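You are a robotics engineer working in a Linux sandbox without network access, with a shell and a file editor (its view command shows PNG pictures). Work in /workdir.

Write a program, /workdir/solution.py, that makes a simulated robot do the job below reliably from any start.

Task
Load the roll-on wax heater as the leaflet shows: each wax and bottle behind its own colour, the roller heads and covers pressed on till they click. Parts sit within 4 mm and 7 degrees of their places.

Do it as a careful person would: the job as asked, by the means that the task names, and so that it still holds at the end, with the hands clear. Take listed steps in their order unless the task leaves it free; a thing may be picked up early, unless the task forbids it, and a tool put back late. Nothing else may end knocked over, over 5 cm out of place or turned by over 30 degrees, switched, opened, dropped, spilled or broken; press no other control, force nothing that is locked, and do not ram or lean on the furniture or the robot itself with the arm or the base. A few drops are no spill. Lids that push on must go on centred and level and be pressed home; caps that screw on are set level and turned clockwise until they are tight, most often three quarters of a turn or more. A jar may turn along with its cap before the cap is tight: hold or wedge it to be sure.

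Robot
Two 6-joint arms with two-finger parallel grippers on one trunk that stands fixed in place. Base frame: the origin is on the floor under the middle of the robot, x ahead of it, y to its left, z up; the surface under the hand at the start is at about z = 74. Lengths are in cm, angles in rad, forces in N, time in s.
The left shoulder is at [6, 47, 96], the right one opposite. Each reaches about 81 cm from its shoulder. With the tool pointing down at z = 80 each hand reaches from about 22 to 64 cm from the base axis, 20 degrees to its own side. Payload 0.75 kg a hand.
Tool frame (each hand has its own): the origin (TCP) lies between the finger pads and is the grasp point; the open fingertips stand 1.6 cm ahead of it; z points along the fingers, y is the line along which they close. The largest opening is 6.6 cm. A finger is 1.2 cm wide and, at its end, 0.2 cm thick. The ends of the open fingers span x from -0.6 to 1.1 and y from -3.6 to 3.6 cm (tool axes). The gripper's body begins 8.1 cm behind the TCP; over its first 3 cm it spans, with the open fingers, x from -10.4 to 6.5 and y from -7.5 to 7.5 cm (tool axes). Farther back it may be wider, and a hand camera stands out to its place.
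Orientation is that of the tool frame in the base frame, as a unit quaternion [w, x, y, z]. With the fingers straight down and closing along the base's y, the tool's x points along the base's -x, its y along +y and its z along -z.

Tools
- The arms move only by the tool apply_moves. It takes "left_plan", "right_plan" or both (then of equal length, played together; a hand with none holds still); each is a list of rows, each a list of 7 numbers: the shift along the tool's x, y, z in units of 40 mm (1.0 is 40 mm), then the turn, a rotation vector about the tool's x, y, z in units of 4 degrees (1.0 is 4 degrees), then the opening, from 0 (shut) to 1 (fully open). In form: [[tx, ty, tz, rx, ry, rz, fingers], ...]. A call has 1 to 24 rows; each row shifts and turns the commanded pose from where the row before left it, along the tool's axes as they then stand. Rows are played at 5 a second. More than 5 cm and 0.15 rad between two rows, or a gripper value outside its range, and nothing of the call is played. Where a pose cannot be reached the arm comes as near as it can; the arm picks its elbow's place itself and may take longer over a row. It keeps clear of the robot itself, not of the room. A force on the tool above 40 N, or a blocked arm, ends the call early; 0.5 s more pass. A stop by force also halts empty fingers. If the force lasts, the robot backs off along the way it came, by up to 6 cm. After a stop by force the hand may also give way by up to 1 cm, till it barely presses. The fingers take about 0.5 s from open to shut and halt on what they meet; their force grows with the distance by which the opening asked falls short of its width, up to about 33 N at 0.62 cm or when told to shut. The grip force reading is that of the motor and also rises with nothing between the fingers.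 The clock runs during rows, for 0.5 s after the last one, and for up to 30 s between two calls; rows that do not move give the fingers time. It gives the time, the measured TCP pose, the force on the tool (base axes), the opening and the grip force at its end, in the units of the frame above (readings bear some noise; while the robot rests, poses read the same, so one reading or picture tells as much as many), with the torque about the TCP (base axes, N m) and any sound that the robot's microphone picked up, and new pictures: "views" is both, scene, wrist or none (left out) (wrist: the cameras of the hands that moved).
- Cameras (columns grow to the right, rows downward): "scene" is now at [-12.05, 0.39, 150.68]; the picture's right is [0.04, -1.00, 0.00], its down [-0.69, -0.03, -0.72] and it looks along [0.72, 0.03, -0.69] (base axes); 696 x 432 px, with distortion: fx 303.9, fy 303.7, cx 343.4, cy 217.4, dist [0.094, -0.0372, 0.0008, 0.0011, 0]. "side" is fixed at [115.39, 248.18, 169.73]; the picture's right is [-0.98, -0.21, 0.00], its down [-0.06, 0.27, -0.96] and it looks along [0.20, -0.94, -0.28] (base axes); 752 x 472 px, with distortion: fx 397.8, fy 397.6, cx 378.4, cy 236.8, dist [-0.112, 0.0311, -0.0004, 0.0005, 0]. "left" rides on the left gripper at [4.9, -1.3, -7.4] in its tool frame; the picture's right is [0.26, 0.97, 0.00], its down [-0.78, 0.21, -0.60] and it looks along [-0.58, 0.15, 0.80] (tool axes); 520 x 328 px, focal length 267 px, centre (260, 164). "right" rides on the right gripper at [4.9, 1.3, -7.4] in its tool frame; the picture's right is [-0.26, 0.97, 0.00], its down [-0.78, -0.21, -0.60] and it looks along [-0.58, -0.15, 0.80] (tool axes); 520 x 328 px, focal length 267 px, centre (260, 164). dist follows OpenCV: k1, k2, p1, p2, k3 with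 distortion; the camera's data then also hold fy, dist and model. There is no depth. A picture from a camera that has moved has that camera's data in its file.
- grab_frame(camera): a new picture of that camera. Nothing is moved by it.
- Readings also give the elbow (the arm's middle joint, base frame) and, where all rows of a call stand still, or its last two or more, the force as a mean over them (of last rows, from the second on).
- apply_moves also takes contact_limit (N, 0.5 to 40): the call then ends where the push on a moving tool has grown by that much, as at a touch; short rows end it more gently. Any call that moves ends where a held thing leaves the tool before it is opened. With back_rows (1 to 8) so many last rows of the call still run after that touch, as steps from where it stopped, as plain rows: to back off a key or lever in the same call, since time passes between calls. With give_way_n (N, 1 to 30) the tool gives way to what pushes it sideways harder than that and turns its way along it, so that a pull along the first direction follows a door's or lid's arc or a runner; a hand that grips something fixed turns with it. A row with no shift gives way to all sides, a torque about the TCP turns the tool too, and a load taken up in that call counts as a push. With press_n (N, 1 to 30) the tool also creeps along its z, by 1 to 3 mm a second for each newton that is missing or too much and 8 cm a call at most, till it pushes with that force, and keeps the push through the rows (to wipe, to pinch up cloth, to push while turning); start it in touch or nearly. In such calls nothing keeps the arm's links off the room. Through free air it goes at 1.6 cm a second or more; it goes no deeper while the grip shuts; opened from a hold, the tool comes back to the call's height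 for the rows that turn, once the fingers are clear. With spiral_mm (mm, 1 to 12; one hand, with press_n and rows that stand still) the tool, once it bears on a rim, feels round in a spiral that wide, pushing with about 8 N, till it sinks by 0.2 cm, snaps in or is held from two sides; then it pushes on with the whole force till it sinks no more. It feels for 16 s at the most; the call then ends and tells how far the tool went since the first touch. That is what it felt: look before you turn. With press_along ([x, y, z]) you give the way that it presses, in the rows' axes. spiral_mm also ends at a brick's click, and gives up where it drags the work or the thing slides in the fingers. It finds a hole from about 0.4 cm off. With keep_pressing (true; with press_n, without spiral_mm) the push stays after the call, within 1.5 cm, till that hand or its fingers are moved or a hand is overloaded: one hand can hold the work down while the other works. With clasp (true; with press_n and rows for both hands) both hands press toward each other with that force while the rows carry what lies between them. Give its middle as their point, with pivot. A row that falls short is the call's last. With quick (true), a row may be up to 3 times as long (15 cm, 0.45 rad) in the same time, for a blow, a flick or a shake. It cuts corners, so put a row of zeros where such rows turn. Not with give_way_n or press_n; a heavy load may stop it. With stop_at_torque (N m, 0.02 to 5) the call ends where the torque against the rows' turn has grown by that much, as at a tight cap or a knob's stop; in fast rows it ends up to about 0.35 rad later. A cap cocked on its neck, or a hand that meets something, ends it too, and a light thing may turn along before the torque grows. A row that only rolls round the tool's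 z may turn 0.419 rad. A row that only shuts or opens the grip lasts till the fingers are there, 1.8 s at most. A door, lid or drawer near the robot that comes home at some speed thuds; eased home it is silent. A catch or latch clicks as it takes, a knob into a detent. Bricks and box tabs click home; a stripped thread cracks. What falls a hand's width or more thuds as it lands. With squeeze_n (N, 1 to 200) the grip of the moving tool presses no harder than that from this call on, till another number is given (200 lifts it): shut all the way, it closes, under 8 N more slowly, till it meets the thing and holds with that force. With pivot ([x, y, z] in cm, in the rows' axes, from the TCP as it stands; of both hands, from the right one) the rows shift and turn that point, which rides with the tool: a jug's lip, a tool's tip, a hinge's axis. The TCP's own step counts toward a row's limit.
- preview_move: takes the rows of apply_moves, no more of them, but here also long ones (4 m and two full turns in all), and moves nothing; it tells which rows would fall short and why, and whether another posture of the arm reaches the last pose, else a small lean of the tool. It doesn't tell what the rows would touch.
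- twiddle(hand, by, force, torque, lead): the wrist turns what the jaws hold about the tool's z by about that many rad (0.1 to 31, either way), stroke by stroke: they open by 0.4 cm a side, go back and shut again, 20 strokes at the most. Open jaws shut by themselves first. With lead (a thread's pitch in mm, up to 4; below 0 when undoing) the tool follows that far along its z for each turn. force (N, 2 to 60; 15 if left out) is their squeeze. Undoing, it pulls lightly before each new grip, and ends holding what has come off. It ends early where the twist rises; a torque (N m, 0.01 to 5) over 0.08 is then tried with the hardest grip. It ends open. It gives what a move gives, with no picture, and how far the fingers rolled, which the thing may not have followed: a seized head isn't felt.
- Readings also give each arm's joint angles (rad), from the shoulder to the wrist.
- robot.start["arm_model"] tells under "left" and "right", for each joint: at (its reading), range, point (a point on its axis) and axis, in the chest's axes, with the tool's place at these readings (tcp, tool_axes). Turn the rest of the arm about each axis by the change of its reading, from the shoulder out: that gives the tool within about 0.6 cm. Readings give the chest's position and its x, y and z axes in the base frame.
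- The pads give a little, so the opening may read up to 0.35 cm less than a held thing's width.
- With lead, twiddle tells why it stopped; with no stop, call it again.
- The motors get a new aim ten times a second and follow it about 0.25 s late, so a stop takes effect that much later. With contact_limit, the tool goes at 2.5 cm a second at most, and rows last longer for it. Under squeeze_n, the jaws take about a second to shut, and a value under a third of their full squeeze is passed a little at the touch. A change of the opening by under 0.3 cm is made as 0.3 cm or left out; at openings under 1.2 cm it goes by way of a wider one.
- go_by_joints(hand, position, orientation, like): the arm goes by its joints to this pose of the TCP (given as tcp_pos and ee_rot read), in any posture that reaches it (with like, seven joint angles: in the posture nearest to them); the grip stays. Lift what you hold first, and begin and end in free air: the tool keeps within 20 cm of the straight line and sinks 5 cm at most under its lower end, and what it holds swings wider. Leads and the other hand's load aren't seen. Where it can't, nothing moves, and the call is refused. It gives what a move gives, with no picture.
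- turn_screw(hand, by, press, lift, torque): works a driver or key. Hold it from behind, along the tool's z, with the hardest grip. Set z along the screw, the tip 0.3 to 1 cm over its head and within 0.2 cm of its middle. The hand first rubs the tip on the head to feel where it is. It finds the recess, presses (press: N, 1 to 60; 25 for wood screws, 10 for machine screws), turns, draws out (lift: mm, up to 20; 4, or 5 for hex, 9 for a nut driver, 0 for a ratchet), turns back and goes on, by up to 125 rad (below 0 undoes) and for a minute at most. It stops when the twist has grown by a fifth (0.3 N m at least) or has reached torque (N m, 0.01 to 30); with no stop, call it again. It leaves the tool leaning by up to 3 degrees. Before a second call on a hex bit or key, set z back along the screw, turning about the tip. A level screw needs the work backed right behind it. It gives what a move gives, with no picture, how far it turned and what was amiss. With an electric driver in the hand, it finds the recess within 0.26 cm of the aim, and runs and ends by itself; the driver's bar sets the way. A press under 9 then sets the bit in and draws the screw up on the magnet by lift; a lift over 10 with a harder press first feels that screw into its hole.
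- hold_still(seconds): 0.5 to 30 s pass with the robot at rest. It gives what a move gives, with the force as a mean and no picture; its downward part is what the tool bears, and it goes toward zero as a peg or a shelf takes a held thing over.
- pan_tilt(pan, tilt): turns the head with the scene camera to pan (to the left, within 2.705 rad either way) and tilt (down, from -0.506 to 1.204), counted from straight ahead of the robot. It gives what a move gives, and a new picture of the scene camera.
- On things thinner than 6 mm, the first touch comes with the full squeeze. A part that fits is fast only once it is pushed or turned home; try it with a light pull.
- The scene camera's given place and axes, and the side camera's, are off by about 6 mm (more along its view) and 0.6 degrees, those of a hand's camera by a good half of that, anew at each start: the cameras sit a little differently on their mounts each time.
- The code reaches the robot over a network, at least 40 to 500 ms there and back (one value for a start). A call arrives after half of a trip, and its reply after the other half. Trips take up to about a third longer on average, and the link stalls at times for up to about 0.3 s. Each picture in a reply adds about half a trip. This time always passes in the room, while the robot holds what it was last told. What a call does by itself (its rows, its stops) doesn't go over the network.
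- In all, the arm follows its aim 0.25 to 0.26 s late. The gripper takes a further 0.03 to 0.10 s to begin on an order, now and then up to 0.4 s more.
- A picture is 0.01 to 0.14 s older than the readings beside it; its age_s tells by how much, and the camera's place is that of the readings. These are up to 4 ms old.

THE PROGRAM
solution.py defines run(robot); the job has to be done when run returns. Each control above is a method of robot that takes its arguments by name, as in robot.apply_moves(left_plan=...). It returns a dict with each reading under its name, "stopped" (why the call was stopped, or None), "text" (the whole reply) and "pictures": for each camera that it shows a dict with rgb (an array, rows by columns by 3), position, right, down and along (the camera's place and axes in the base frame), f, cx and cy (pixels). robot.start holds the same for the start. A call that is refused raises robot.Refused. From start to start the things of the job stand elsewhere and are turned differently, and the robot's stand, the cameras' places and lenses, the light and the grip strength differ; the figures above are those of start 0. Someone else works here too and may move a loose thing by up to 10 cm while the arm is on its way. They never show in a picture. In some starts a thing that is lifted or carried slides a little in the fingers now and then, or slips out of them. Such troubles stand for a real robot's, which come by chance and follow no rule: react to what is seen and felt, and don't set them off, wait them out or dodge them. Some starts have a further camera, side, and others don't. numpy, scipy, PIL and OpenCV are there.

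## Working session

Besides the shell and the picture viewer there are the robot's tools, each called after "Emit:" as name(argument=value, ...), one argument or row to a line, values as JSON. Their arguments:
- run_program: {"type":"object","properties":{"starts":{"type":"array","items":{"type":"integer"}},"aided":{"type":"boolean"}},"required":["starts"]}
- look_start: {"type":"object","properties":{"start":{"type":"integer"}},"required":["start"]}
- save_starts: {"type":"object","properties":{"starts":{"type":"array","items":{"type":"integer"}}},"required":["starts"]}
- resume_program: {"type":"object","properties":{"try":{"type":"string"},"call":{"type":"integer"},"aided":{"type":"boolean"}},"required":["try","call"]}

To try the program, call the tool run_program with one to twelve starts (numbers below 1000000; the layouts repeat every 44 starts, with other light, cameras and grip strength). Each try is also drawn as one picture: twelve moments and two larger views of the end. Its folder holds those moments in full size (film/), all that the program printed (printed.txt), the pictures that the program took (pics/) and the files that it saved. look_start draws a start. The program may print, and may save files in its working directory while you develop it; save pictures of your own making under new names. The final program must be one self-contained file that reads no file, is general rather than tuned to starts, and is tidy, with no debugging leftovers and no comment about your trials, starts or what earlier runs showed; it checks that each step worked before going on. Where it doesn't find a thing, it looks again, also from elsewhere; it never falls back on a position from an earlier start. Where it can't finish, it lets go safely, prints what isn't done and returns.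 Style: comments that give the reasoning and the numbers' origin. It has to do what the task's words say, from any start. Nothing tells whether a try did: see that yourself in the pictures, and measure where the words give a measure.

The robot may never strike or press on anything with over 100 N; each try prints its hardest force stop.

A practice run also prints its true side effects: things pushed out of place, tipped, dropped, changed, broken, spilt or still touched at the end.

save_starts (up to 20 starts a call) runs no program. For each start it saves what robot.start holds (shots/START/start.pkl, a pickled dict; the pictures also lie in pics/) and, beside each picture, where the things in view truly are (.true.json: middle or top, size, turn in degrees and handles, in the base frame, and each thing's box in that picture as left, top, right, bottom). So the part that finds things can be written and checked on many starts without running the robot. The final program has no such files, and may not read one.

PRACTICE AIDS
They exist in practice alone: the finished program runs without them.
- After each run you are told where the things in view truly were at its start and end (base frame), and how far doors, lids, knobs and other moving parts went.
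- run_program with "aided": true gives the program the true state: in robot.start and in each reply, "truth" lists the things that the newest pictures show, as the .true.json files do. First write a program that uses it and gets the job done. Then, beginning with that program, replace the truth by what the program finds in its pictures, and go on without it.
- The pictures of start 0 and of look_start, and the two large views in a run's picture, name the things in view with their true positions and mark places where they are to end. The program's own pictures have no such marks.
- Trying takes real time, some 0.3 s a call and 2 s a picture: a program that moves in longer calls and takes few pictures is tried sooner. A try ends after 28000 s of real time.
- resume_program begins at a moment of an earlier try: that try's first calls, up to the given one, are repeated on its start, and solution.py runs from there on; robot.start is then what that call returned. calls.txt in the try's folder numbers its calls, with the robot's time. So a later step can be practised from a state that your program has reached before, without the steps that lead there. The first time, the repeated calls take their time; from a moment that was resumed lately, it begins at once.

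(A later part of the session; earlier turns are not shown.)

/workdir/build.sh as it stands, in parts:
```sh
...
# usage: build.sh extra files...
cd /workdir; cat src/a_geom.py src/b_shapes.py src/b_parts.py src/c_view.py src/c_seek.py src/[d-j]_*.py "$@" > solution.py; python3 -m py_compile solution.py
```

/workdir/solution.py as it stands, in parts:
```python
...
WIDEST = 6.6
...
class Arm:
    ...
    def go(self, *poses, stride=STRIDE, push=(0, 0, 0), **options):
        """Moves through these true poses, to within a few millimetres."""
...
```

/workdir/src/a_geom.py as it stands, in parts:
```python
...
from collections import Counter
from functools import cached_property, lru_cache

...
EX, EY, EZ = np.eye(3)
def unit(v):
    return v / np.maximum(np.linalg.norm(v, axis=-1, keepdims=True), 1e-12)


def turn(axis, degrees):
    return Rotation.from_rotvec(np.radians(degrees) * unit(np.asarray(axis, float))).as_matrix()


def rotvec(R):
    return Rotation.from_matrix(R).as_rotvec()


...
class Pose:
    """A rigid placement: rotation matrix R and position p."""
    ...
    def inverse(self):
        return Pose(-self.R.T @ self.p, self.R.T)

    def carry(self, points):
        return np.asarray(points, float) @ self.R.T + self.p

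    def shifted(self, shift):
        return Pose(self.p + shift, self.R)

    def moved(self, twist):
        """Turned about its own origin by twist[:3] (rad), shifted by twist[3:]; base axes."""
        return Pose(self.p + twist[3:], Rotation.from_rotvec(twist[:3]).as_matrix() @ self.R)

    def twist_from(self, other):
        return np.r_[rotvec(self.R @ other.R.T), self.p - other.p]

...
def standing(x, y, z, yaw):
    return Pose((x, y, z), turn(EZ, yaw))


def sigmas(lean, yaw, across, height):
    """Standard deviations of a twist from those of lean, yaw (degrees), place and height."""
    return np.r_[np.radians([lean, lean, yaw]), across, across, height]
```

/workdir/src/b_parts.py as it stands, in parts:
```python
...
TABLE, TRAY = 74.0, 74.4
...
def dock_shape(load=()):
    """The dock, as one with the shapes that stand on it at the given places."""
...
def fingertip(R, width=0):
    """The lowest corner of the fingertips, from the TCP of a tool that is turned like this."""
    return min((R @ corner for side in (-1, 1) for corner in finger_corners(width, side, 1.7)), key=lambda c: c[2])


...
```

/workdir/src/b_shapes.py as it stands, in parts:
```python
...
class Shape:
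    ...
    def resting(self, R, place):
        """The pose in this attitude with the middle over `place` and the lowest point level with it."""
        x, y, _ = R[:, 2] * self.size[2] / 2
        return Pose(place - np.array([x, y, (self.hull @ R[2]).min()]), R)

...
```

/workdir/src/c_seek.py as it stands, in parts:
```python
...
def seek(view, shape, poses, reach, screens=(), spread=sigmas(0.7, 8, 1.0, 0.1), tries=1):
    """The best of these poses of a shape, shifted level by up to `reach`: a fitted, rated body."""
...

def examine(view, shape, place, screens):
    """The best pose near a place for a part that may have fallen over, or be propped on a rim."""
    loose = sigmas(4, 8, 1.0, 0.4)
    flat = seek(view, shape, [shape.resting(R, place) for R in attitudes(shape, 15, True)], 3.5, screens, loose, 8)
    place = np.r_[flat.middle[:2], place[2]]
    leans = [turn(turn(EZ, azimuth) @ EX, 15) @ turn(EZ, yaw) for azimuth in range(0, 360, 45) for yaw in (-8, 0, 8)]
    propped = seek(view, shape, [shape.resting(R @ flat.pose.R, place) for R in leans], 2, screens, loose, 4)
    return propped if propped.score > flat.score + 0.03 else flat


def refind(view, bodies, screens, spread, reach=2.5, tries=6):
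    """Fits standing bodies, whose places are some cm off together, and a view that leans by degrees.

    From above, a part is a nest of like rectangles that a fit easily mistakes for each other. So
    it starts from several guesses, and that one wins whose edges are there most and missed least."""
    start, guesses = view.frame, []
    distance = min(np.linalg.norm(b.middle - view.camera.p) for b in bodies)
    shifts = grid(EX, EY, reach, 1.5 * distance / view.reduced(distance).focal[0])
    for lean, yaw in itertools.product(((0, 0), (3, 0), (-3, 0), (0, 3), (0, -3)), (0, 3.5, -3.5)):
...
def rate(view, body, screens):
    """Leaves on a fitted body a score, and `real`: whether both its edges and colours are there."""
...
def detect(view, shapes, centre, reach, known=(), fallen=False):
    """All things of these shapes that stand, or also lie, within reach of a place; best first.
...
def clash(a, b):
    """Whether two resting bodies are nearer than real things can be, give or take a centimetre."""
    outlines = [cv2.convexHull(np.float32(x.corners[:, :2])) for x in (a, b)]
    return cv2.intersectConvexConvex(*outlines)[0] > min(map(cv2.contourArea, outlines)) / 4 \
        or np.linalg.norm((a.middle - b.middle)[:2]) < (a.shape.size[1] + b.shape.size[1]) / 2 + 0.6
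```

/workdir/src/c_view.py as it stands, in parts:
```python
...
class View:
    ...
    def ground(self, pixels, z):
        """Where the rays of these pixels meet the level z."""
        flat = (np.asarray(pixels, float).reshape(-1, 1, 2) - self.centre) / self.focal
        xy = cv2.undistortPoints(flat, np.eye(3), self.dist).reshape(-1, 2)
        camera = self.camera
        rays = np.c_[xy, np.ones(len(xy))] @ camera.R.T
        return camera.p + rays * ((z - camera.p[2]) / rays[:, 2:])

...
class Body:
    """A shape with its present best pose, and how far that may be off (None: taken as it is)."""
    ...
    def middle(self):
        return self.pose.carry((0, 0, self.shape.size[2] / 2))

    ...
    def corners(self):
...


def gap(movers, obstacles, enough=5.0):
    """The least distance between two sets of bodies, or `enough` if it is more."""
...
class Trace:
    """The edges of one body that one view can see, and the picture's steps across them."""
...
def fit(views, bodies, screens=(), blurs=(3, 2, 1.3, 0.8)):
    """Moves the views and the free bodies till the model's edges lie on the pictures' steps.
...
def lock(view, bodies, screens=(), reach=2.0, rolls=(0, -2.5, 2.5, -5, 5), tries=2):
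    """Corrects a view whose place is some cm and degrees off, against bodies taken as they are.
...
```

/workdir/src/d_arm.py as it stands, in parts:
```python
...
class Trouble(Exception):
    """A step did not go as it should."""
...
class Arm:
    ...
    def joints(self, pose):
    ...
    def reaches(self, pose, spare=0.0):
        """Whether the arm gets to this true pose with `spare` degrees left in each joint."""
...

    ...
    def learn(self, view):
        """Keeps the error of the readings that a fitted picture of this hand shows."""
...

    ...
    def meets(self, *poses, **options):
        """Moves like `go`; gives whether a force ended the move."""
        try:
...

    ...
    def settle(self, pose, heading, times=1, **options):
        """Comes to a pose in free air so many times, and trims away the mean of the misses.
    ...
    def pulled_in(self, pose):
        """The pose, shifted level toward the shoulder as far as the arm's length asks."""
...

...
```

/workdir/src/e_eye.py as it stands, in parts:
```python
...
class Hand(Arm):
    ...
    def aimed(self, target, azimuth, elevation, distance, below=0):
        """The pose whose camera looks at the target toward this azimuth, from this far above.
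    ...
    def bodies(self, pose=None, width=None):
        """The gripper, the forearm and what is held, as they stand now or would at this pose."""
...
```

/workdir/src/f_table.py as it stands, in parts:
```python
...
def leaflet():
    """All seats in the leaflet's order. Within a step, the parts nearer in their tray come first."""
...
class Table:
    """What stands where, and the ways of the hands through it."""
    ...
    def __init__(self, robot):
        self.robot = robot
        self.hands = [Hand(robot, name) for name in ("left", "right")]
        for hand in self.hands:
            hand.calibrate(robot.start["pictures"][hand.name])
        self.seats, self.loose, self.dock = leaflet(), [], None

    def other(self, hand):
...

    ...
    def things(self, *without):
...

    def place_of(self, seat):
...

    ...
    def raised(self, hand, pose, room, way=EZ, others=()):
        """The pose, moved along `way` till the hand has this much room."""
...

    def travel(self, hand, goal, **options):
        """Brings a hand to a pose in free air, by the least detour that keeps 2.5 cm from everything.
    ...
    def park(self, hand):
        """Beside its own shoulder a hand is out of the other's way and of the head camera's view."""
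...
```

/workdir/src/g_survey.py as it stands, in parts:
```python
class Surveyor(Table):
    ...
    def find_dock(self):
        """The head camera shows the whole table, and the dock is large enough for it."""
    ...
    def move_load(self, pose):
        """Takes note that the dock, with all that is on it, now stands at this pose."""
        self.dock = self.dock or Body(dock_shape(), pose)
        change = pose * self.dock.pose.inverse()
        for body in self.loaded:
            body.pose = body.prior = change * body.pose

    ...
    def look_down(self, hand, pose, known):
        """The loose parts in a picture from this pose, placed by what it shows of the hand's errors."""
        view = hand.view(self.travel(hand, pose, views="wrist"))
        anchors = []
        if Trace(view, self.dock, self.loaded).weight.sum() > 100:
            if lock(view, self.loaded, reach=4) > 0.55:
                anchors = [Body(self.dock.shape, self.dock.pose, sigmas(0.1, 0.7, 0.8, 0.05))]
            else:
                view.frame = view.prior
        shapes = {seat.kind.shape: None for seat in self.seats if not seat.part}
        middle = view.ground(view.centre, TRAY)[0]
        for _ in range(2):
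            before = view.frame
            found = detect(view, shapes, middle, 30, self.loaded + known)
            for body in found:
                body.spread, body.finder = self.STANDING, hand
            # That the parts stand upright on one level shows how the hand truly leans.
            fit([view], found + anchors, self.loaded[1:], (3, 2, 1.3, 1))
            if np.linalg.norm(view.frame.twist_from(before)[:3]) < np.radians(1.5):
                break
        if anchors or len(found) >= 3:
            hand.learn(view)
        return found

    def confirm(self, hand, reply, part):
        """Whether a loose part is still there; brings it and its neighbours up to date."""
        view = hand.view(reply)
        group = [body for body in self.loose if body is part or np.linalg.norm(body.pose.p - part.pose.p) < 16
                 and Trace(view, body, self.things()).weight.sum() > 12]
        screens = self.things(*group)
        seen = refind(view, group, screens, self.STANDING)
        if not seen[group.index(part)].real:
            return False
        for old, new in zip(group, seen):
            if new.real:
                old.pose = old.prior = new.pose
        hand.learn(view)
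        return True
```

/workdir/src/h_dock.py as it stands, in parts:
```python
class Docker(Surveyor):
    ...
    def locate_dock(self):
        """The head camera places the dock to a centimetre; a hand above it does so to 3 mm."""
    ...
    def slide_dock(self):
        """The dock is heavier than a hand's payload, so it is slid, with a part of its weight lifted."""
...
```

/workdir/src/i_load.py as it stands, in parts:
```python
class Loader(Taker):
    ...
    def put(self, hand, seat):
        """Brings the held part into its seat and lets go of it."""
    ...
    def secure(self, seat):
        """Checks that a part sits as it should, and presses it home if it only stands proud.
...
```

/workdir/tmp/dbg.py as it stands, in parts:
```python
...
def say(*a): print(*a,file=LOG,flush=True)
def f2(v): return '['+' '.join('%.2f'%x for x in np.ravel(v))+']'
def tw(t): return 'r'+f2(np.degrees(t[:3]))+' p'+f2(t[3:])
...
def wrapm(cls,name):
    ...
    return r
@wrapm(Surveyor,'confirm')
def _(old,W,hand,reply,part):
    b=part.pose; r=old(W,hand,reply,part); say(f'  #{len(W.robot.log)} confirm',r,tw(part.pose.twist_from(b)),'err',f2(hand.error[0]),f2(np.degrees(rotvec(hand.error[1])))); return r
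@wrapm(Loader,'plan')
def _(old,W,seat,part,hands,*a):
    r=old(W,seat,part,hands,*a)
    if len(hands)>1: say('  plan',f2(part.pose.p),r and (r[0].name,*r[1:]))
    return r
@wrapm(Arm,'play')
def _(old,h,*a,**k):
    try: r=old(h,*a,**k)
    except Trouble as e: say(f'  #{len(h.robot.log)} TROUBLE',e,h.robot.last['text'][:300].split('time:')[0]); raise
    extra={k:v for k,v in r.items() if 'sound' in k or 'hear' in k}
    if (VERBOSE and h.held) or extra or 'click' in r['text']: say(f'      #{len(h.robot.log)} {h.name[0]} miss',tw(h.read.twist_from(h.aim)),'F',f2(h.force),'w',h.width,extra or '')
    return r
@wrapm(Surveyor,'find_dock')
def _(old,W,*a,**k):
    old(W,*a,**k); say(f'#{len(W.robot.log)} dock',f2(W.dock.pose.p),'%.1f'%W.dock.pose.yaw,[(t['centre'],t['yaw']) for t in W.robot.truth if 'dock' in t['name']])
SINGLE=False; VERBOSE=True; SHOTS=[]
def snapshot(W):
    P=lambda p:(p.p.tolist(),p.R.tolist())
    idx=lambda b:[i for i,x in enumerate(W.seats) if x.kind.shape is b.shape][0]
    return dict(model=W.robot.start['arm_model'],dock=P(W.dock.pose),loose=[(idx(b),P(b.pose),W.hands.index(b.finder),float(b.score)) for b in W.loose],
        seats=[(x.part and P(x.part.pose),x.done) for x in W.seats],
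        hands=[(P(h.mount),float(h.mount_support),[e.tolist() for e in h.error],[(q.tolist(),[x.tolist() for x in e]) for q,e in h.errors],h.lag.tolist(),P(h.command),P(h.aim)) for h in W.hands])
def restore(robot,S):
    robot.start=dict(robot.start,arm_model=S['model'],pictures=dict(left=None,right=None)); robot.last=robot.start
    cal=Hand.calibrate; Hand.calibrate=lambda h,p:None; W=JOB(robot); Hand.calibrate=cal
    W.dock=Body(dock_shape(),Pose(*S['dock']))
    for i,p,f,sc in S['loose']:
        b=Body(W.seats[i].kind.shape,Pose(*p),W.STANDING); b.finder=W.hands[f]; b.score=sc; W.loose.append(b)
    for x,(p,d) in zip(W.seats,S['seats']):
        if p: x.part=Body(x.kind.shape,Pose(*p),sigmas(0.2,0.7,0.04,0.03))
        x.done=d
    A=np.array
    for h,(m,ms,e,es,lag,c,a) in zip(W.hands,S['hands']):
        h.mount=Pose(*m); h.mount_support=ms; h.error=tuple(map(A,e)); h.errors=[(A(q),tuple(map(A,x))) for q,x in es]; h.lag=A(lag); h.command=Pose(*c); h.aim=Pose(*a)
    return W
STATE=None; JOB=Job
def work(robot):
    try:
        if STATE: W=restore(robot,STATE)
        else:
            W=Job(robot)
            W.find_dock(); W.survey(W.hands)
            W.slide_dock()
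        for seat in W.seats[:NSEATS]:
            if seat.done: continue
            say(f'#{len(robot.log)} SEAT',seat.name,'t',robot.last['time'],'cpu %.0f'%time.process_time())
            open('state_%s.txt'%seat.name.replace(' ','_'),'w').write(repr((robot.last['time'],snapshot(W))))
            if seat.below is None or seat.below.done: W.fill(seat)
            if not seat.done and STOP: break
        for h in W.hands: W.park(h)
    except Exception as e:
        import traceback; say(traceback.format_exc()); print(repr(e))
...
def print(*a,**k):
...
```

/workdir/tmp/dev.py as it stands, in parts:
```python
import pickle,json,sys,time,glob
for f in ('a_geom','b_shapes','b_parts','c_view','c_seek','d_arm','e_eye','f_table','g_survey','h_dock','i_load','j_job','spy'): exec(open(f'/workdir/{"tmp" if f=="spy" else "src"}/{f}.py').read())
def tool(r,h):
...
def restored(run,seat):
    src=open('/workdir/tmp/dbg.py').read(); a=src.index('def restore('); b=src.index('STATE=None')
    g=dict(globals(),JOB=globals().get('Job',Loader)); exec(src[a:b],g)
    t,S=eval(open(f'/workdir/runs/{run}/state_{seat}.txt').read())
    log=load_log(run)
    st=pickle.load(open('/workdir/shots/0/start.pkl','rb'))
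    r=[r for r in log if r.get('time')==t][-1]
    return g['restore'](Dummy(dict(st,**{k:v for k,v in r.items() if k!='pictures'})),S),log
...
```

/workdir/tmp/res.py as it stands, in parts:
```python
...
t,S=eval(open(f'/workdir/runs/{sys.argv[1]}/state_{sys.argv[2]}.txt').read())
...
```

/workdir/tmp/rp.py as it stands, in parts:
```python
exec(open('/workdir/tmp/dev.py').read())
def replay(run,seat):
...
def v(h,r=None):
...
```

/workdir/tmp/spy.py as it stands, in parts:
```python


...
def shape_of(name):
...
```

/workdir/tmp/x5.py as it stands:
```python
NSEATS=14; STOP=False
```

View /workdir/tmp/a.png

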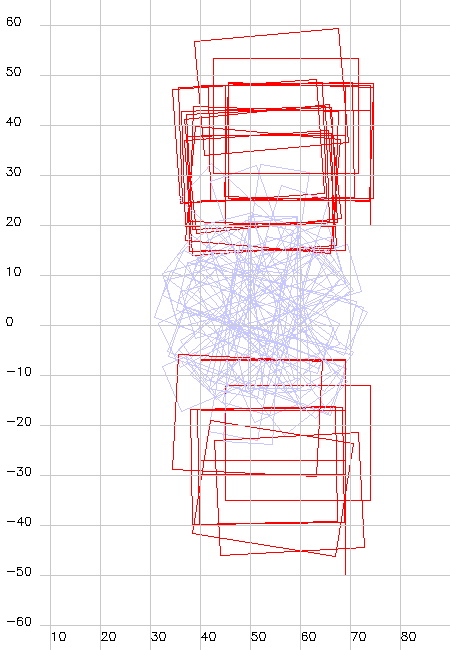

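```bash
cd /workdir && cat > src/h_take.py <<'EOF'


class Grip:
    """How a hand is to take a part: the tool's pose in the part's frame, and the part's width there.

    The fingers open by `spare` a side. `hold` is the part's pose in the tool once they have shut."""

    def __init__(self, hand, tool, width, spare=0.9, hold=None):
        self.hand, self.tool, self.width = hand, tool, width
        self.opening, self.hold = min(width + 2 * spare, WIDEST), hold or tool.inverse()

    def like(self, other):
        """Whether the two close along the same line of the part, the same way round."""
        return other is None or self.hold.R[1] @ other.hold.R[1] > 0.99


class Taker(Docker):
    """Picks parts up, and stands those on the table that cannot go to their seats as they are."""
    TILTS = (0, -10, 10, -18, 18, -25, 25, -32, 32)

    def setting(self, hand, seat, hold, spare=12):
        """How to turn a part that is held like this on its seat: (cost, its pose there), or None.

        The readings' error in that posture may not be known yet, hence the `spare` degrees."""
        place, options = self.place_of(seat), []
        for yaw in seat.kind.yaws:
            pose = place * standing(0, 0, 0, yaw)
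            tool = pose * hold.inverse()
            if all(hand.reaches(tool.shifted(height * EZ), spare) for height in (0, seat.kind.over + 2)):
                beside = [body for body in self.loaded if not (seat.below and body is seat.below.part)]
                room = gap(hand.bodies(tool, seat.kind.opening)[:2], [*beside, self.PLINTH], 2.0)
                if room > 0.5:
                    # The gripper's long side is best turned away from the other hand, which watches.
                    options.append((8 * (2 - room) + 2 * abs(hand.joints(tool)[5]) + 2 * hand.side * tool.R[1, 0], pose))
        return min(options, key=lambda o: o[0], default=None)

    def elbow_room(self, part, grip):
        """How far, up to 1 cm, the hand stays from other things as it comes in for this grip."""
        tool = part.pose * grip.tool
        return min(gap(grip.hand.bodies(tool.shifted(-back * tool.R[:, 2]), grip.opening),
                       [*self.things(part), self.PLINTH], 1.0) for back in (0, 3))

    def plan(self, seat, part, before=None):
        """The plainest grip in which a hand can bring a standing part to the seat, or None.

        A tilt about the line of closing brings the wrist nearer at no cost. A tip across that
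        line tips the part as the fingers shut, so it is kept for what is out of reach otherwise."""
        kind, options, best = seat.kind, [], (np.inf, None)
        tips = [0] if kind.shape.round else [0, -6, 6, -12, 12, -17, 17, -22, 22, -27, 27]
        for hand, yaw, tilt, tip in itertools.product([before.hand] if before else self.hands, kind.yaws, self.TILTS, tips):
            grip = Grip(hand, kind.grip(yaw, tilt, tip), kind.thickness, hold=kind.grip(yaw, tilt).inverse())
            tool = part.pose * grip.tool
            if part.pose.lean < 12 and grip.like(before) and hand.reaches(tool, 5):
                options.append((abs(tilt) + 1.5 * abs(tip) + 2 * abs(hand.joints(tool)[5]), grip))
        for cost, grip in sorted(options, key=lambda o: o[0]):
            if cost > best[0]:
                break
            room = self.elbow_room(part, grip)
            setting = room > 0.3 and self.setting(grip.hand, seat, grip.hold)
            if setting and cost + setting[0] + 30 * (1 - room) < best[0]:
                best = (cost + setting[0] + 30 * (1 - room), grip)
        return best[1]

    @staticmethod
    def turns_left(shape, R):
        """How many quarter turns about a line of closing a part in this attitude is from standing."""
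        if abs(R[2, 2]) > 0.7:
            return 0 if R[2, 2] > 0 else 2
        return 1 if shape.size[np.argmin(np.abs(R[2, :2]))] < WIDEST - 0.5 else 1.6

    @staticmethod
    def headroom(hand, tool):
        """How far the gripper's body and the forearm are above the trays' rims."""
        points = np.vstack([body.pose.carry(body.shape.hull) for body in hand.bodies(tool)[:2]])
        return points[np.linalg.norm(points - tool.p, axis=1) > 7.5, 2].min() - Table.RIMS

    def benches(self, hand):
        """Bare table: in line with the dock, nearer than the trays, and where the dock came from."""
        return [self.HOME.p + (0, y * hand.side, 0) for y in (29, 39)] + [self.vacated]

    def landing(self, hand, part, hold):
        """Where to put down a part that is held like this: (cost, its pose there), or None.

        A squat part need not be turned all the way: from 22 degrees it falls upright by itself."""
        shape, best = part.shape, (np.inf, None)
        leaning = [turn(EX, lean) for lean in (-22, 22) if shape.size[2] < 1.3 * shape.size[1]]
        for R in (R @ turn(EZ, end) for R in shape.rests + leaning for end in range(0, 360, 90 if shape.round else 180)):
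            tool = shape.resting(R, self.HOME.p) * hold.inverse()
            tilt = 180 - tool.lean
            if abs(tool.R[2, 1]) > 0.26 or tilt > 92 or self.headroom(hand, tool) < 0.3:
                continue
            cost, options = 150 * self.turns_left(shape, R) + 0.3 * tilt + 30 * (0.7 < R[2, 2] < 0.99), []
            for rank, bench in enumerate(self.benches(hand)):
                for yaw in range(0, 360, 30):
                    pose = shape.resting(turn(EZ, yaw) @ R, bench)
                    tool = pose * hold.inverse()
                    if all(hand.reaches(tool.shifted(height * EZ), 10) for height in (0, 7)):
                        q = hand.joints(tool)
                        options.append((cost + 4 * rank + 3 * np.abs(q[3:] - (0, 1.3, 0)).sum(), pose, tool))
            for cost, pose, tool in sorted(options, key=lambda o: o[0]):
                if cost > best[0]:
                    break
                if gap([Body(shape, pose)], self.things(part), 4.5) == 4.5 \
                        and gap(hand.bodies(tool, WIDEST)[:2], [*self.things(part), self.PLINTH], 2.0) == 2.0:
                    best = (cost, pose)
        return best[1] and best

    def plan_move(self, part, before=None):
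        """The grip that brings a part to a bench nearest to standing, however it lies; or None.

        Among close neighbours the fingers open less, come less far down, or take it near an end."""
        shape, options, best = part.shape, [], (np.inf, None)
        length, height, upright = shape.size[0], shape.blocks[0, 5], part.pose.lean < 30
        points = [(0, (0, 0, height / 2)), (2, (0, 0, 0.8 * height)), (12, (0, 0, height - 0.4))]
        points += [(cost + 10, (x, 0, z)) for cost, (_, _, z) in points for x in (0.9 - length / 2, length / 2 - 0.9)
                   if upright and not shape.round]
        for axis, sign, tilt in itertools.product(range(3), (1, -1), range(-60, 61, 10)):
            closing, width = sign * part.pose.R[:, axis], shape.size[axis]
            if width > WIDEST - 0.1 or abs(closing[2]) > 0.5 or axis == 2 and not shape.clear:
                continue
            ahead = turn(closing, tilt) @ unit(closing * closing[2] - EZ)
            R = np.c_[np.cross(closing, ahead), closing, ahead]
            for cost, point in points:
                point = np.where(np.arange(3) == axis, (0, 0, shape.size[2] / 2), point)
                tool = Pose(part.pose.carry(point) - R @ (0.35, 0, 1.1), R)
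                tool = tool.shifted(max(TABLE + 0.5 - (tool.p + fingertip(R, width + 1))[2], 0) * EZ)
                for hand, spare in itertools.product([before.hand] if before else self.hands, (0.9, 0.45)):
                    grip = Grip(hand, part.pose.inverse() * tool, width, spare)
                    if grip.like(before) and hand.reaches(tool, 3 if before else 8):
                        options.append((cost + 0.4 * abs(tilt) + 50 * (width + 1.6 - grip.opening), grip))
        for cost, grip in sorted(options, key=lambda o: o[0]):
            # No single turn gains more than a quarter.
            if cost + 150 * np.ceil(max(self.turns_left(shape, part.pose.R) - 1, 0)) > best[0]:
                break
            room = self.headroom(grip.hand, part.pose * grip.tool) > 0.3 and self.elbow_room(part, grip)
            landing = room > 0.1 and self.landing(grip.hand, part, grip.hold)
            if landing and cost + landing[0] + 30 * (1 - room) < best[0]:
                best = (cost + landing[0] + 30 * (1 - room), grip)
        return best[1]

    def seize(self, part, grip, plan):
        """Picks a part up and gives the hand. `plan` renews the grip for what its camera shows."""
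        hand, tool = grip.hand, part.pose * grip.tool

        def back(top):
            return (top - (tool.p + fingertip(tool.R))[2]) / abs(tool.R[2, 2]) * -tool.R[:, 2]

        # The first look is from above all loose things, in case one of them has been moved.
        way = back(max(TRAY + 13, part.corners[:, 2].max() + 2.5))
        above = hand.pulled_in(tool.shifted(way * min(1, 14 / np.linalg.norm(way))))
        hand.fingers = 1
        self.confirm(hand, self.travel(hand, self.raised(hand, above, 2.5), views="wrist"), part)
        for attempt in range(5):
            grip = plan(grip)
            if grip is None:
                raise Trouble("the part is out of reach or hemmed in")
            # The next ones are from where the fingertips are 1 cm above its top.
            tool = part.pose * grip.tool
            way = back(part.corners[:, 2].max() + 1)
            self.confirm(hand, hand.settle(tool.shifted(way), tool.R[:, 2], views="wrist"), part)
            tool = part.pose * grip.tool
            miss = tool.shifted(way).twist_from(hand.pose)
            if np.linalg.norm(miss[3:]) < min(0.7, 0.2 + (grip.opening - grip.width) / 3 + 0.1 * attempt) \
                    and np.linalg.norm(miss[:3]) < np.radians(3 + attempt) and hand.reaches(tool, -2):
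                break
        else:
            raise Trouble("the hand did not come to rest over the part")
        hand.fingers, hand.across, hand.hold = grip.opening / WIDEST, grip.width, grip.hold
        # Near the table a fingertip may come down on a tray's rim; it is then deep enough.
        if hand.meets(*self.way_in(part, grip, way), stride=1.0, contact_limit=14) and hand.pose.p[2] > tool.p[2] + 0.9:
            raise Trouble("the fingers met something on their way down")
        tip = abs((grip.hold * grip.tool).R[2, 1])
        if tip > 0.01:
            # Shutting lightly, the hand follows the part's top as it tips about its foot.
            hand.fingers = 0
            foot = part.pose.p + (grip.width / 2 * tip + 0.1) * EZ
            hand.go(Pose(foot - tool.R @ hand.hold.p, tool.R), stride=0.5, squeeze_n=4)
        hand.grip(0, squeeze_n=200)
        if not hand.grips:
            part.astray = True
            raise Trouble(f"the fingers missed the part (opening {hand.width:.1f} cm)")
        self.loose.remove(part)
        hand.held = part
        hand.go(self.raised(hand, hand.pose, 2.5), stride=1.5)
        self.check_grip(hand)
        return hand

    @staticmethod
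    def way_in(part, grip, back):
        """The poses from over a part down round it.

        Where the fingers have but a millimetre to spare, the tool is tipped: its lower finger goes
        down well beside the part and shoves it by 3 mm, and so the other one passes the far edge."""
        tool = part.pose * grip.tool
        if grip.opening - grip.width > 0.5:
            return tool.shifted(0.7 * back), tool
        closing, depth = tool.R[:, 1], back[2] - 1
        edge = tool.shifted(back * (depth - 0.1) / back[2])
        tips = edge.carry((0, 0, 1.7))
        tipped = Pose(tips, turn(np.cross(closing, EZ), 11)) * Pose(-tips) * edge
        return (tipped.shifted(1.1 * EZ - 0.6 * closing), tipped.shifted(-0.6 * closing), tipped.shifted(0.7 * closing),
                tipped.shifted(0.5 * closing - 0.9 * EZ), tool.shifted(0.4 * closing))

    def check_grip(self, hand):
        if not hand.grips:
            raise Trouble(f"the part has left the fingers (opening {hand.width:.1f} cm)")

    def set_down(self, hand):
        """Puts the held part on a bench, upright if the grip allows; it is then to be looked at anew."""
        part = hand.held
        landing = self.landing(hand, part, hand.hold)
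        if landing is None:
            raise Trouble("there is no place to put the part down")

        def tool(height):
            return landing[1].shifted(height * EZ) * hand.hold.inverse()

        self.travel(hand, self.raised(hand, tool(0), 2.5))
        self.check_grip(hand)
        hand.settle(tool(1.5), -EZ)
        hand.meets(tool(-0.6), stride=0.5, contact_limit=8)
        hand.grip(WIDEST)
        hand.held, part.pose, part.astray = None, landing[1], True
        self.loose.append(part)
        hand.go(self.raised(hand, hand.pulled_in(hand.pose.shifted(-3 * hand.pose.R[:, 2] + EZ)), 2.5), stride=1.0)

    def take(self, seat):
        """Picks up a part for this seat and gives the hand.

        A part that has fallen or is hemmed in, or else a neighbour of it, is first moved to a bench."""
        for _ in range(6):
            self.find_strays(seat.kind.shape)
            parts = sorted((body for body in self.loose if body.shape is seat.kind.shape), key=lambda b: b.pose.p[0])
            for part in parts:
                grip = self.plan(seat, part)
                if grip:
                    return self.seize(part, grip, partial(self.plan, seat, part))
            neighbours = [body for body in self.loose if body not in parts and gap([body], parts, 3) < 3]
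            part, grip = next(((body, grip) for body in parts + neighbours for grip in [self.plan_move(body)] if grip), (0, 0))
            if not grip:
                break
            self.set_down(self.seize(part, grip, partial(self.plan_move, part)))
        raise Trouble(f"no {seat.kind.name} can be taken")
EOF
cat > src/j_job.py <<'EOF'


class Job(Loader):
    """Works through the leaflet, and begins a step afresh when it goes wrong."""

    def withdraw(self, hand, seat):
        """Gets a hand clear, straight up, and takes note if it has lost its part."""
        part = hand.held
        if part and not hand.grips:
            hand.held, part.pose = None, hand.pose * hand.hold
            if seat and np.linalg.norm((part.pose.p - self.place_of(seat).p)[:2]) < 1 and seat.hand is hand:
                seat.part, part.pose = part, Pose(self.place_of(seat).p, part.pose.R)
            else:
                part.pose, part.astray = standing(*part.pose.p[:2], TABLE, part.pose.yaw), True
                self.loose.append(part)
        if not hand.held and hand.fingers < 1:
            hand.grip(min(hand.width + 1.8, WIDEST))
        if self.room(hand, hand.pose, ()) < 2.5:
            hand.go(self.raised(hand, hand.pose, 3), stride=1.5)

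    def regroup(self, seat, attempt):
        """Clears the hands. Where trouble lasts, finds the dock anew and gives up the present grip."""
        for hand in self.hands:
            self.withdraw(hand, seat)
        if attempt > 1:
            self.find_dock()
            if any(seat.part for seat in self.seats) or any(hand.held for hand in self.hands):
                self.locate_dock()
            else:
                self.slide_dock()
        for hand in self.hands:
            if hand.held and (attempt % 2 or (hand.pose * hand.hold).lean > 45):
                self.set_down(hand)

    def fill(self, seat):
        for attempt in range(7):
            try:
                if attempt:
                    self.regroup(seat, attempt)
                if not seat.part:
                    self.put(next((hand for hand in self.hands if hand.held), None) or self.take(seat), seat)
                return self.secure(seat)
            except Trouble as trouble:
                print(f"{seat.name}: {trouble}")
EOF
python3 - <<'EOF'
def sub(f,a,b,n=1):
    s=open(f'src/{f}.py').read(); assert s.count(a)>=1,(f,a); open(f'src/{f}.py','w').write(s.replace(a,b) if n==0 else s.replace(a,b,n))
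sub('a_geom','cached_property, lru_cache','cached_property, lru_cache, partial')
sub('f_table','self.seats, self.loose, self.dock = leaflet(), [], None','self.seats, self.loose, self.dock, self.vacated = leaflet(), [], None, None')
sub('g_survey','''        self.dock = self.dock or Body(dock_shape(), pose)
''','''        if self.dock is None:
            self.dock, self.vacated = Body(dock_shape(), pose), pose.p
''')
s=open('src/g_survey.py').read()
s=s[:s.index('    def confirm(')]+'''    def confirm(self, hand, reply, part):
        """Brings a loose part and its neighbours up to date, or marks those astray that have gone."""
        view = hand.view(reply)
        group = [body for body in self.loose if body is part or np.linalg.norm(body.pose.p - part.pose.p) < 16
                 and Trace(view, body, self.things()).weight.sum() > 12]
        seen = refind(view, group, self.things(*group), self.STANDING)
        found = seen[group.index(part)].real
        for old, new in zip(group, seen):
            # A neighbour may be half hidden, so it takes more to call it gone.
            old.astray = not new.real and (old is part or new.shown > 30 and new.score < 0.3)
            if found and new.real:
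                old.pose = old.prior = new.pose
        if any(body.astray for body in group):
            raise Trouble("a part is no longer where it was")
        hand.learn(view)

    def find_strays(self, wanted):
        """Looks for each part that has gone astray, and for one of the wanted shape if none is known."""
        for stray in [body for body in self.loose if body.astray]:
            self.search(stray)
        if not any(body.shape is wanted for body in self.loose):
            self.search(Body(wanted, Pose(self.vacated)))

    def search(self, stray):
        """Looks over the table for a part in any attitude, beginning where it was last."""
        if stray in self.loose:
            self.loose.remove(stray)
        last = stray.middle[:2]
        places = sorted(itertools.product((25, 40, 55, 66), range(-52, 53, 13)), key=lambda p: np.linalg.norm(p - last))
        tried = []
        for x, y in [last, *places]:
            hand = self.hands[int(y < 0)]
            self.park(self.other(hand))
            hand.fingers = 1
            pose = self.raised(hand, hand.pulled_in(hand.aimed(np.array([x, y, TRAY + 2]), 0, 70, 31, 5)), 3)
            if not hand.reaches(pose):
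                continue
            view = self.righted(hand, self.travel(hand, pose, views="wrist"))
            for guess in detect(view, [stray.shape], view.ground(view.centre, TABLE + 0.2)[0], 26, self.things(), True):
                if all(np.linalg.norm(guess.middle - place) > 2.5 for place in tried):
                    tried.append(guess.middle)
                    part = self.inspect(hand, guess, stray)
                    if part:
                        return self.loose.append(part)

    def righted(self, hand, reply):
        """A picture of this hand, set right by the known things if it shows enough of them."""
        view = hand.view(reply)
        known = [body for body in self.things() if not body.astray and Trace(view, body, self.things()).weight.sum() > 15]
        if len(known) > 1 or self.dock in known:
            if lock(view, known, self.things(*known), reach=3.5) > 0.55:
                hand.learn(view)
                view.prior, view.spread = view.frame, sigmas(1, 1, 0.25, 0.25)
            else:
                view.frame = view.prior
        return view

    def inspect(self, hand, guess, stray):
        """The part that two close pictures from different sides show at this guess, or None."""
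        views, target = [], guess.middle
        facing = np.degrees(np.arctan2(*(target - hand.shoulder)[1::-1]))
        self.loose.append(guess)
        try:
            for side in (1, -1):
                for off, elevation in itertools.product((45, 30, 15, 0), (55, 45, 35)):
                    pose = hand.aimed(target, facing + side * off, elevation, 17 + guess.shape.size[2] / 2, 8)
                    pose = self.raised(hand, pose, 2.5, unit(pose.carry(hand.mount.p) - target))
                    if hand.reaches(pose, 2) and np.linalg.norm(pose.carry(hand.mount.p) - target) < 27:
                        views.append(self.righted(hand, self.travel(hand, pose, views="wrist")))
                        break
        finally:
            self.loose.remove(guess)
        part = views and examine(views, guess.shape, np.r_[target[:2], TABLE + 0.2], self.things())
        if not part or not part.real or any(clash(part, other) for other in self.things()):
            return None
        if part.shape.clear and part.pose.R[:, 2] @ stray.pose.R[:, 2] < 0:
            # A cover looks the same from both ends, so what was last known of it decides.
            part.pose = part.pose * Pose(part.shape.size[2] * EZ, turn(EX, 180))
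        return part
'''
open('src/g_survey.py','w').write(s)
sub('g_survey',"if Trace(view, self.dock, self.loaded).weight.sum() > 100:","guess = None\n        if Trace(view, self.dock, self.loaded).weight.sum() > 100:")
sub('g_survey',"        guess = None\n","")
sub('g_survey',"        views, target = [], guess.middle\n","        views, target, guess.astray = [], guess.middle, True\n")
s=open('src/c_seek.py').read()
a=s.index('def examine('); b=s.index('def refind(')
s=s[:a]+'''def examine(views, shape, place, screens):
    """The best pose near a place for a part that may have fallen over, or be propped on a rim."""
    loose = sigmas(4, 8, 1.0, 0.4)

    def judged(pose):
        body, trials = Body(shape, pose, loose), [copy.copy(view) for view in views]
        for trial in trials:
            lock(trial, [body], screens, reach=1.5, rolls=[0], tries=1)
        fit(trials, [body], screens, (2, 1.3, 1))
        body.real = all([rate(trial, body, screens) for trial in trials])
        return body

    found = [judged(seek(view, shape, [shape.resting(turn(EZ, yaw) @ R, place) for yaw in range(0, 360, 15)],
                         3.5, screens, loose, 3).pose) for view in views for R in shape.rests]
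    return max(found, key=merit)


'''+s[b:]
open('src/c_seek.py','w').write(s)
s=open('tmp/dbg.py').read()
a=s.index("@wrapm(Surveyor,'confirm')"); b=s.index("@wrapm(Arm,'play')")
s=s[:a]+'''@wrapm(Surveyor,'confirm')
def _(old,W,hand,reply,part):
    b=part.pose
    try: old(W,hand,reply,part)
    except Trouble: say(f'  #{len(W.robot.log)} confirm False',[(f2(x.middle),x is part) for x in W.loose if x.astray]); raise
    say(f'  #{len(W.robot.log)} confirm True',tw(part.pose.twist_from(b)),'err',f2(hand.error[0]),f2(np.degrees(rotvec(hand.error[1]))))
def near_truth(W,part):
    c=[t for t in W.robot.truth if shape_of(t['name']) and np.allclose(shape_of(t['name']).size,part.shape.size)]
    if not c: return ''
    t=min(c,key=lambda t:np.linalg.norm(t['centre']-part.middle)); return 'true %s tilt %s yaw %s'%(t['centre'],t['tilt'],t['yaw'])
@wrapm(Taker,'seize')
def _(old,W,part,grip,plan):
    t=part.pose*grip.tool
    say(f'  #{len(W.robot.log)} seize',plan.func.__name__,grip.hand.name,f2(part.middle),'lean %.0f tool tilt %.0f w %.1f/%.1f'%(part.pose.lean,180-t.lean,grip.width,grip.opening),near_truth(W,part))
    return old(W,part,grip,plan)
@wrapm(Taker,'set_down')
def _(old,W,hand):
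    part=hand.held; old(W,hand); say(f'  #{len(W.robot.log)} set down',f2(part.middle),'lean %.0f'%part.pose.lean)
@wrapm(Surveyor,'inspect')
def _(old,W,hand,guess,stray):
    n=len(W.robot.log); r=old(W,hand,guess,stray)
    say(f'  #{n}-{len(W.robot.log)} inspect',f2(guess.middle),'lean %.0f sc %.2f ->'%(guess.pose.lean,guess.score),r and f2(r.middle)+' lean %.0f sup %.2f'%(r.pose.lean,r.support),near_truth(W,r or guess)); return r
_examine=examine; KEPT=[0]
def examine(views,shape,place,screens):
    P=lambda p:(p.p,p.R); KEPT[0]+=1
    pickle.dump(([(v.rgb,P(v.frame),P(v.prior),P(v.mount),v.spread,v.focal,v.centre,v.free) for v in views],shape.size,shape.spots[:1],place,[(b.shape.size,b.shape.spots[:1],P(b.pose)) for b in screens],TRUTH()),open('ex%02d.pkl'%KEPT[0],'wb'))
    r=_examine(views,shape,place,screens)
    cv2.imwrite('ex%02d.jpg'%KEPT[0],np.hstack([cv2.resize(v.rgb[::-1,::-1,::-1],None,fx=1,fy=1) for v in views])); return r
'''+s[b:]
s=s.replace("W.hands.index(b.finder),float(b.score))","0,float(getattr(b,'score',1)))").replace("dict(model=","dict(vacated=W.vacated.tolist(),model=").replace("    W.dock=Body(dock_shape(),Pose(*S['dock']))\n","    W.dock=Body(dock_shape(),Pose(*S['dock'])); W.vacated=np.array(S.get('vacated',(48,2,74.)))\n")
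s=s.replace("def work(robot):\n    try:\n","def work(robot):\n    global TRUTH; TRUTH=lambda:robot.truth\n    try:\n")
open('tmp/dbg.py','w').write(s)
s=open('tmp/dev.py').read().replace("'h_dock','i_load'","'h_dock','h_take','i_load'"); open('tmp/dev.py','w').write(s)
EOF
cat tmp/rp.py | head -20; python3 tmp/res.py 018_start5 aloe_cover 'NSEATS=12; STOP=False' '@wrapm(Loader,"sight")
def _(old,W,seat,both=True):
    h=seat.hand; r=old(W,seat,both)
    k=W.seats.index(seat)
    if h.held.pose.p[2]<W.place_of(seat).p[2]+2 and not getattr(seat,"biased",0):
        h.hold=h.pose.inverse()*h.held.pose.shifted([(0.35,0,0),(0,0.35,0),(-0.3,-0.3,0)][k%3]); seat.biased=1; say("BIAS"); return True
    return r' && ./build.sh tmp/spy.py tmp/dbg.py tmp/x5.py
```

```text
exec(open('/workdir/tmp/dev.py').read())
def replay(run,seat):
    W,log=restored(run,seat)
    t,S=eval(open(f'/workdir/runs/{run}/state_{seat}.txt').read())
    idx=[i for i,r in enumerate(log) if r.get('time')==t]
    class Replay:
        def __init__(s): s.i=idx[-1]+1 if idx else 0; s.Refused=Exception
        def __getattr__(s,n):
            def f(**k):
                while log[s.i]['call']!=n: s.i+=1
                r=log[s.i]; s.i+=1; s.last=r; return r
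            return f
    W.robot=Replay()
    for h in W.hands: h.robot=W.robot
    return W,log
oldv=Hand.view
def v(h,r=None):
    h.lastview=oldv(h,r); return h.lastview
Hand.view=v
def f2(v): return '['+' '.join('%.2f'%x for x in np.ravel(v))+']'
['413 1461.8 s apply_moves\n'] 1461.8
```

Emit:
resume_program(
  try="018_start5",
  call=413,
  aided=true,
)

```text
start 5: the program ran to its end; ended at 3554 s after 657 calls; force stops 1, the hardest at 40 N; side effects: none; picture: runs/020_start5/film.png
truly, at the start (base frame, cm): wax heater dock middle [53.7, -0.2, 75.7], turned -141.0 degrees; wax hand piece middle [55.2, 37.0, 78.7], turned -93.0 degrees; honey wax cartridge middle [61.8, -39.1, 79.7], turned -87.0 degrees; wax hand piece middle [62.1, 37.1, 78.7], turned -90.0 degrees; rose wax cartridge middle [68.7, -39.3, 79.7], turned -91.0 degrees; wax hand piece middle [69.0, 37.2, 78.7], turned -87.0 degrees; aloe wax cartridge middle [54.9, -38.8, 79.7], turned -95.0 degrees; wax cleanser bottle middle [48.3, 37.3, 79.2], turned -99.0 degrees; wax oil bottle middle [48.0, -38.9, 79.2], turned -82.0 degrees; roller head middle [48.4, -27.9, 75.8], turned -97.0 degrees; heater cover middle [48.4, 26.3, 77.4], turned -85.0 degrees; roller head middle [55.3, -28.1, 75.8], turned -91.0 degrees; heater cover middle [55.3, 26.3, 77.4], turned -90.0 degrees; roller head middle [62.2, -28.4, 75.8], turned -85.0 degrees; heater cover middle [62.2, 26.4, 77.4], turned -95.0 degrees
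truly, at the end (base frame, cm): wax heater dock middle [28.0, -0.2, 75.7], turned -90.0 degrees; wax hand piece middle [28.7, 7.8, 79.6], turned 91.0 degrees; honey wax cartridge middle [28.7, 7.7, 81.2], turned -90.0 degrees; wax hand piece middle [28.8, -0.2, 79.6], turned -89.0 degrees; rose wax cartridge middle [28.9, -0.1, 81.2], turned 91.0 degrees; wax hand piece middle [28.8, -8.1, 79.6], turned -89.0 degrees; aloe wax cartridge middle [28.7, -8.2, 81.2], turned -89.0 degrees; wax cleanser bottle middle [48.3, 37.3, 79.2], turned -99.0 degrees; wax oil bottle middle [48.0, -38.9, 79.2], turned -82.0 degrees; roller head middle [28.7, -8.2, 87.1], turned -89.0 degrees; heater cover middle [28.8, -8.1, 86.2], turned -89.0 degrees; roller head middle [28.7, 7.7, 87.1], turned 90.0 degrees; heater cover middle [28.8, -0.2, 86.2], turned -89.0 degrees; roller head middle [62.2, -28.4, 75.8], turned -85.0 degrees; heater cover middle [28.7, 7.8, 86.2], turned -89.0 degrees
rose cartridge: no cartridge can be taken
rose cartridge: no cartridge can be taken
rose cartridge: no cartridge can be taken
rose cartridge: no cartridge can be taken
rose cartridge: no cartridge can be taken
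rose cartridge: no cartridge can be taken
rose cartridge: no cartridge can be taken
rose cover: the left arm: stopped in row 2 (left hand): it sank and bears again, or is held from two sides
rose cover: the left arm: stopped in row 2 (left hand): it sank and bears again, or is held from two sides
rose cover: the left arm: stopped in row 2 (left hand): it sank and bears again, or is held from two sides
honey cover: the left arm: stopped in row 2 (left hand): it sank and bears again, or is held from two sides
```

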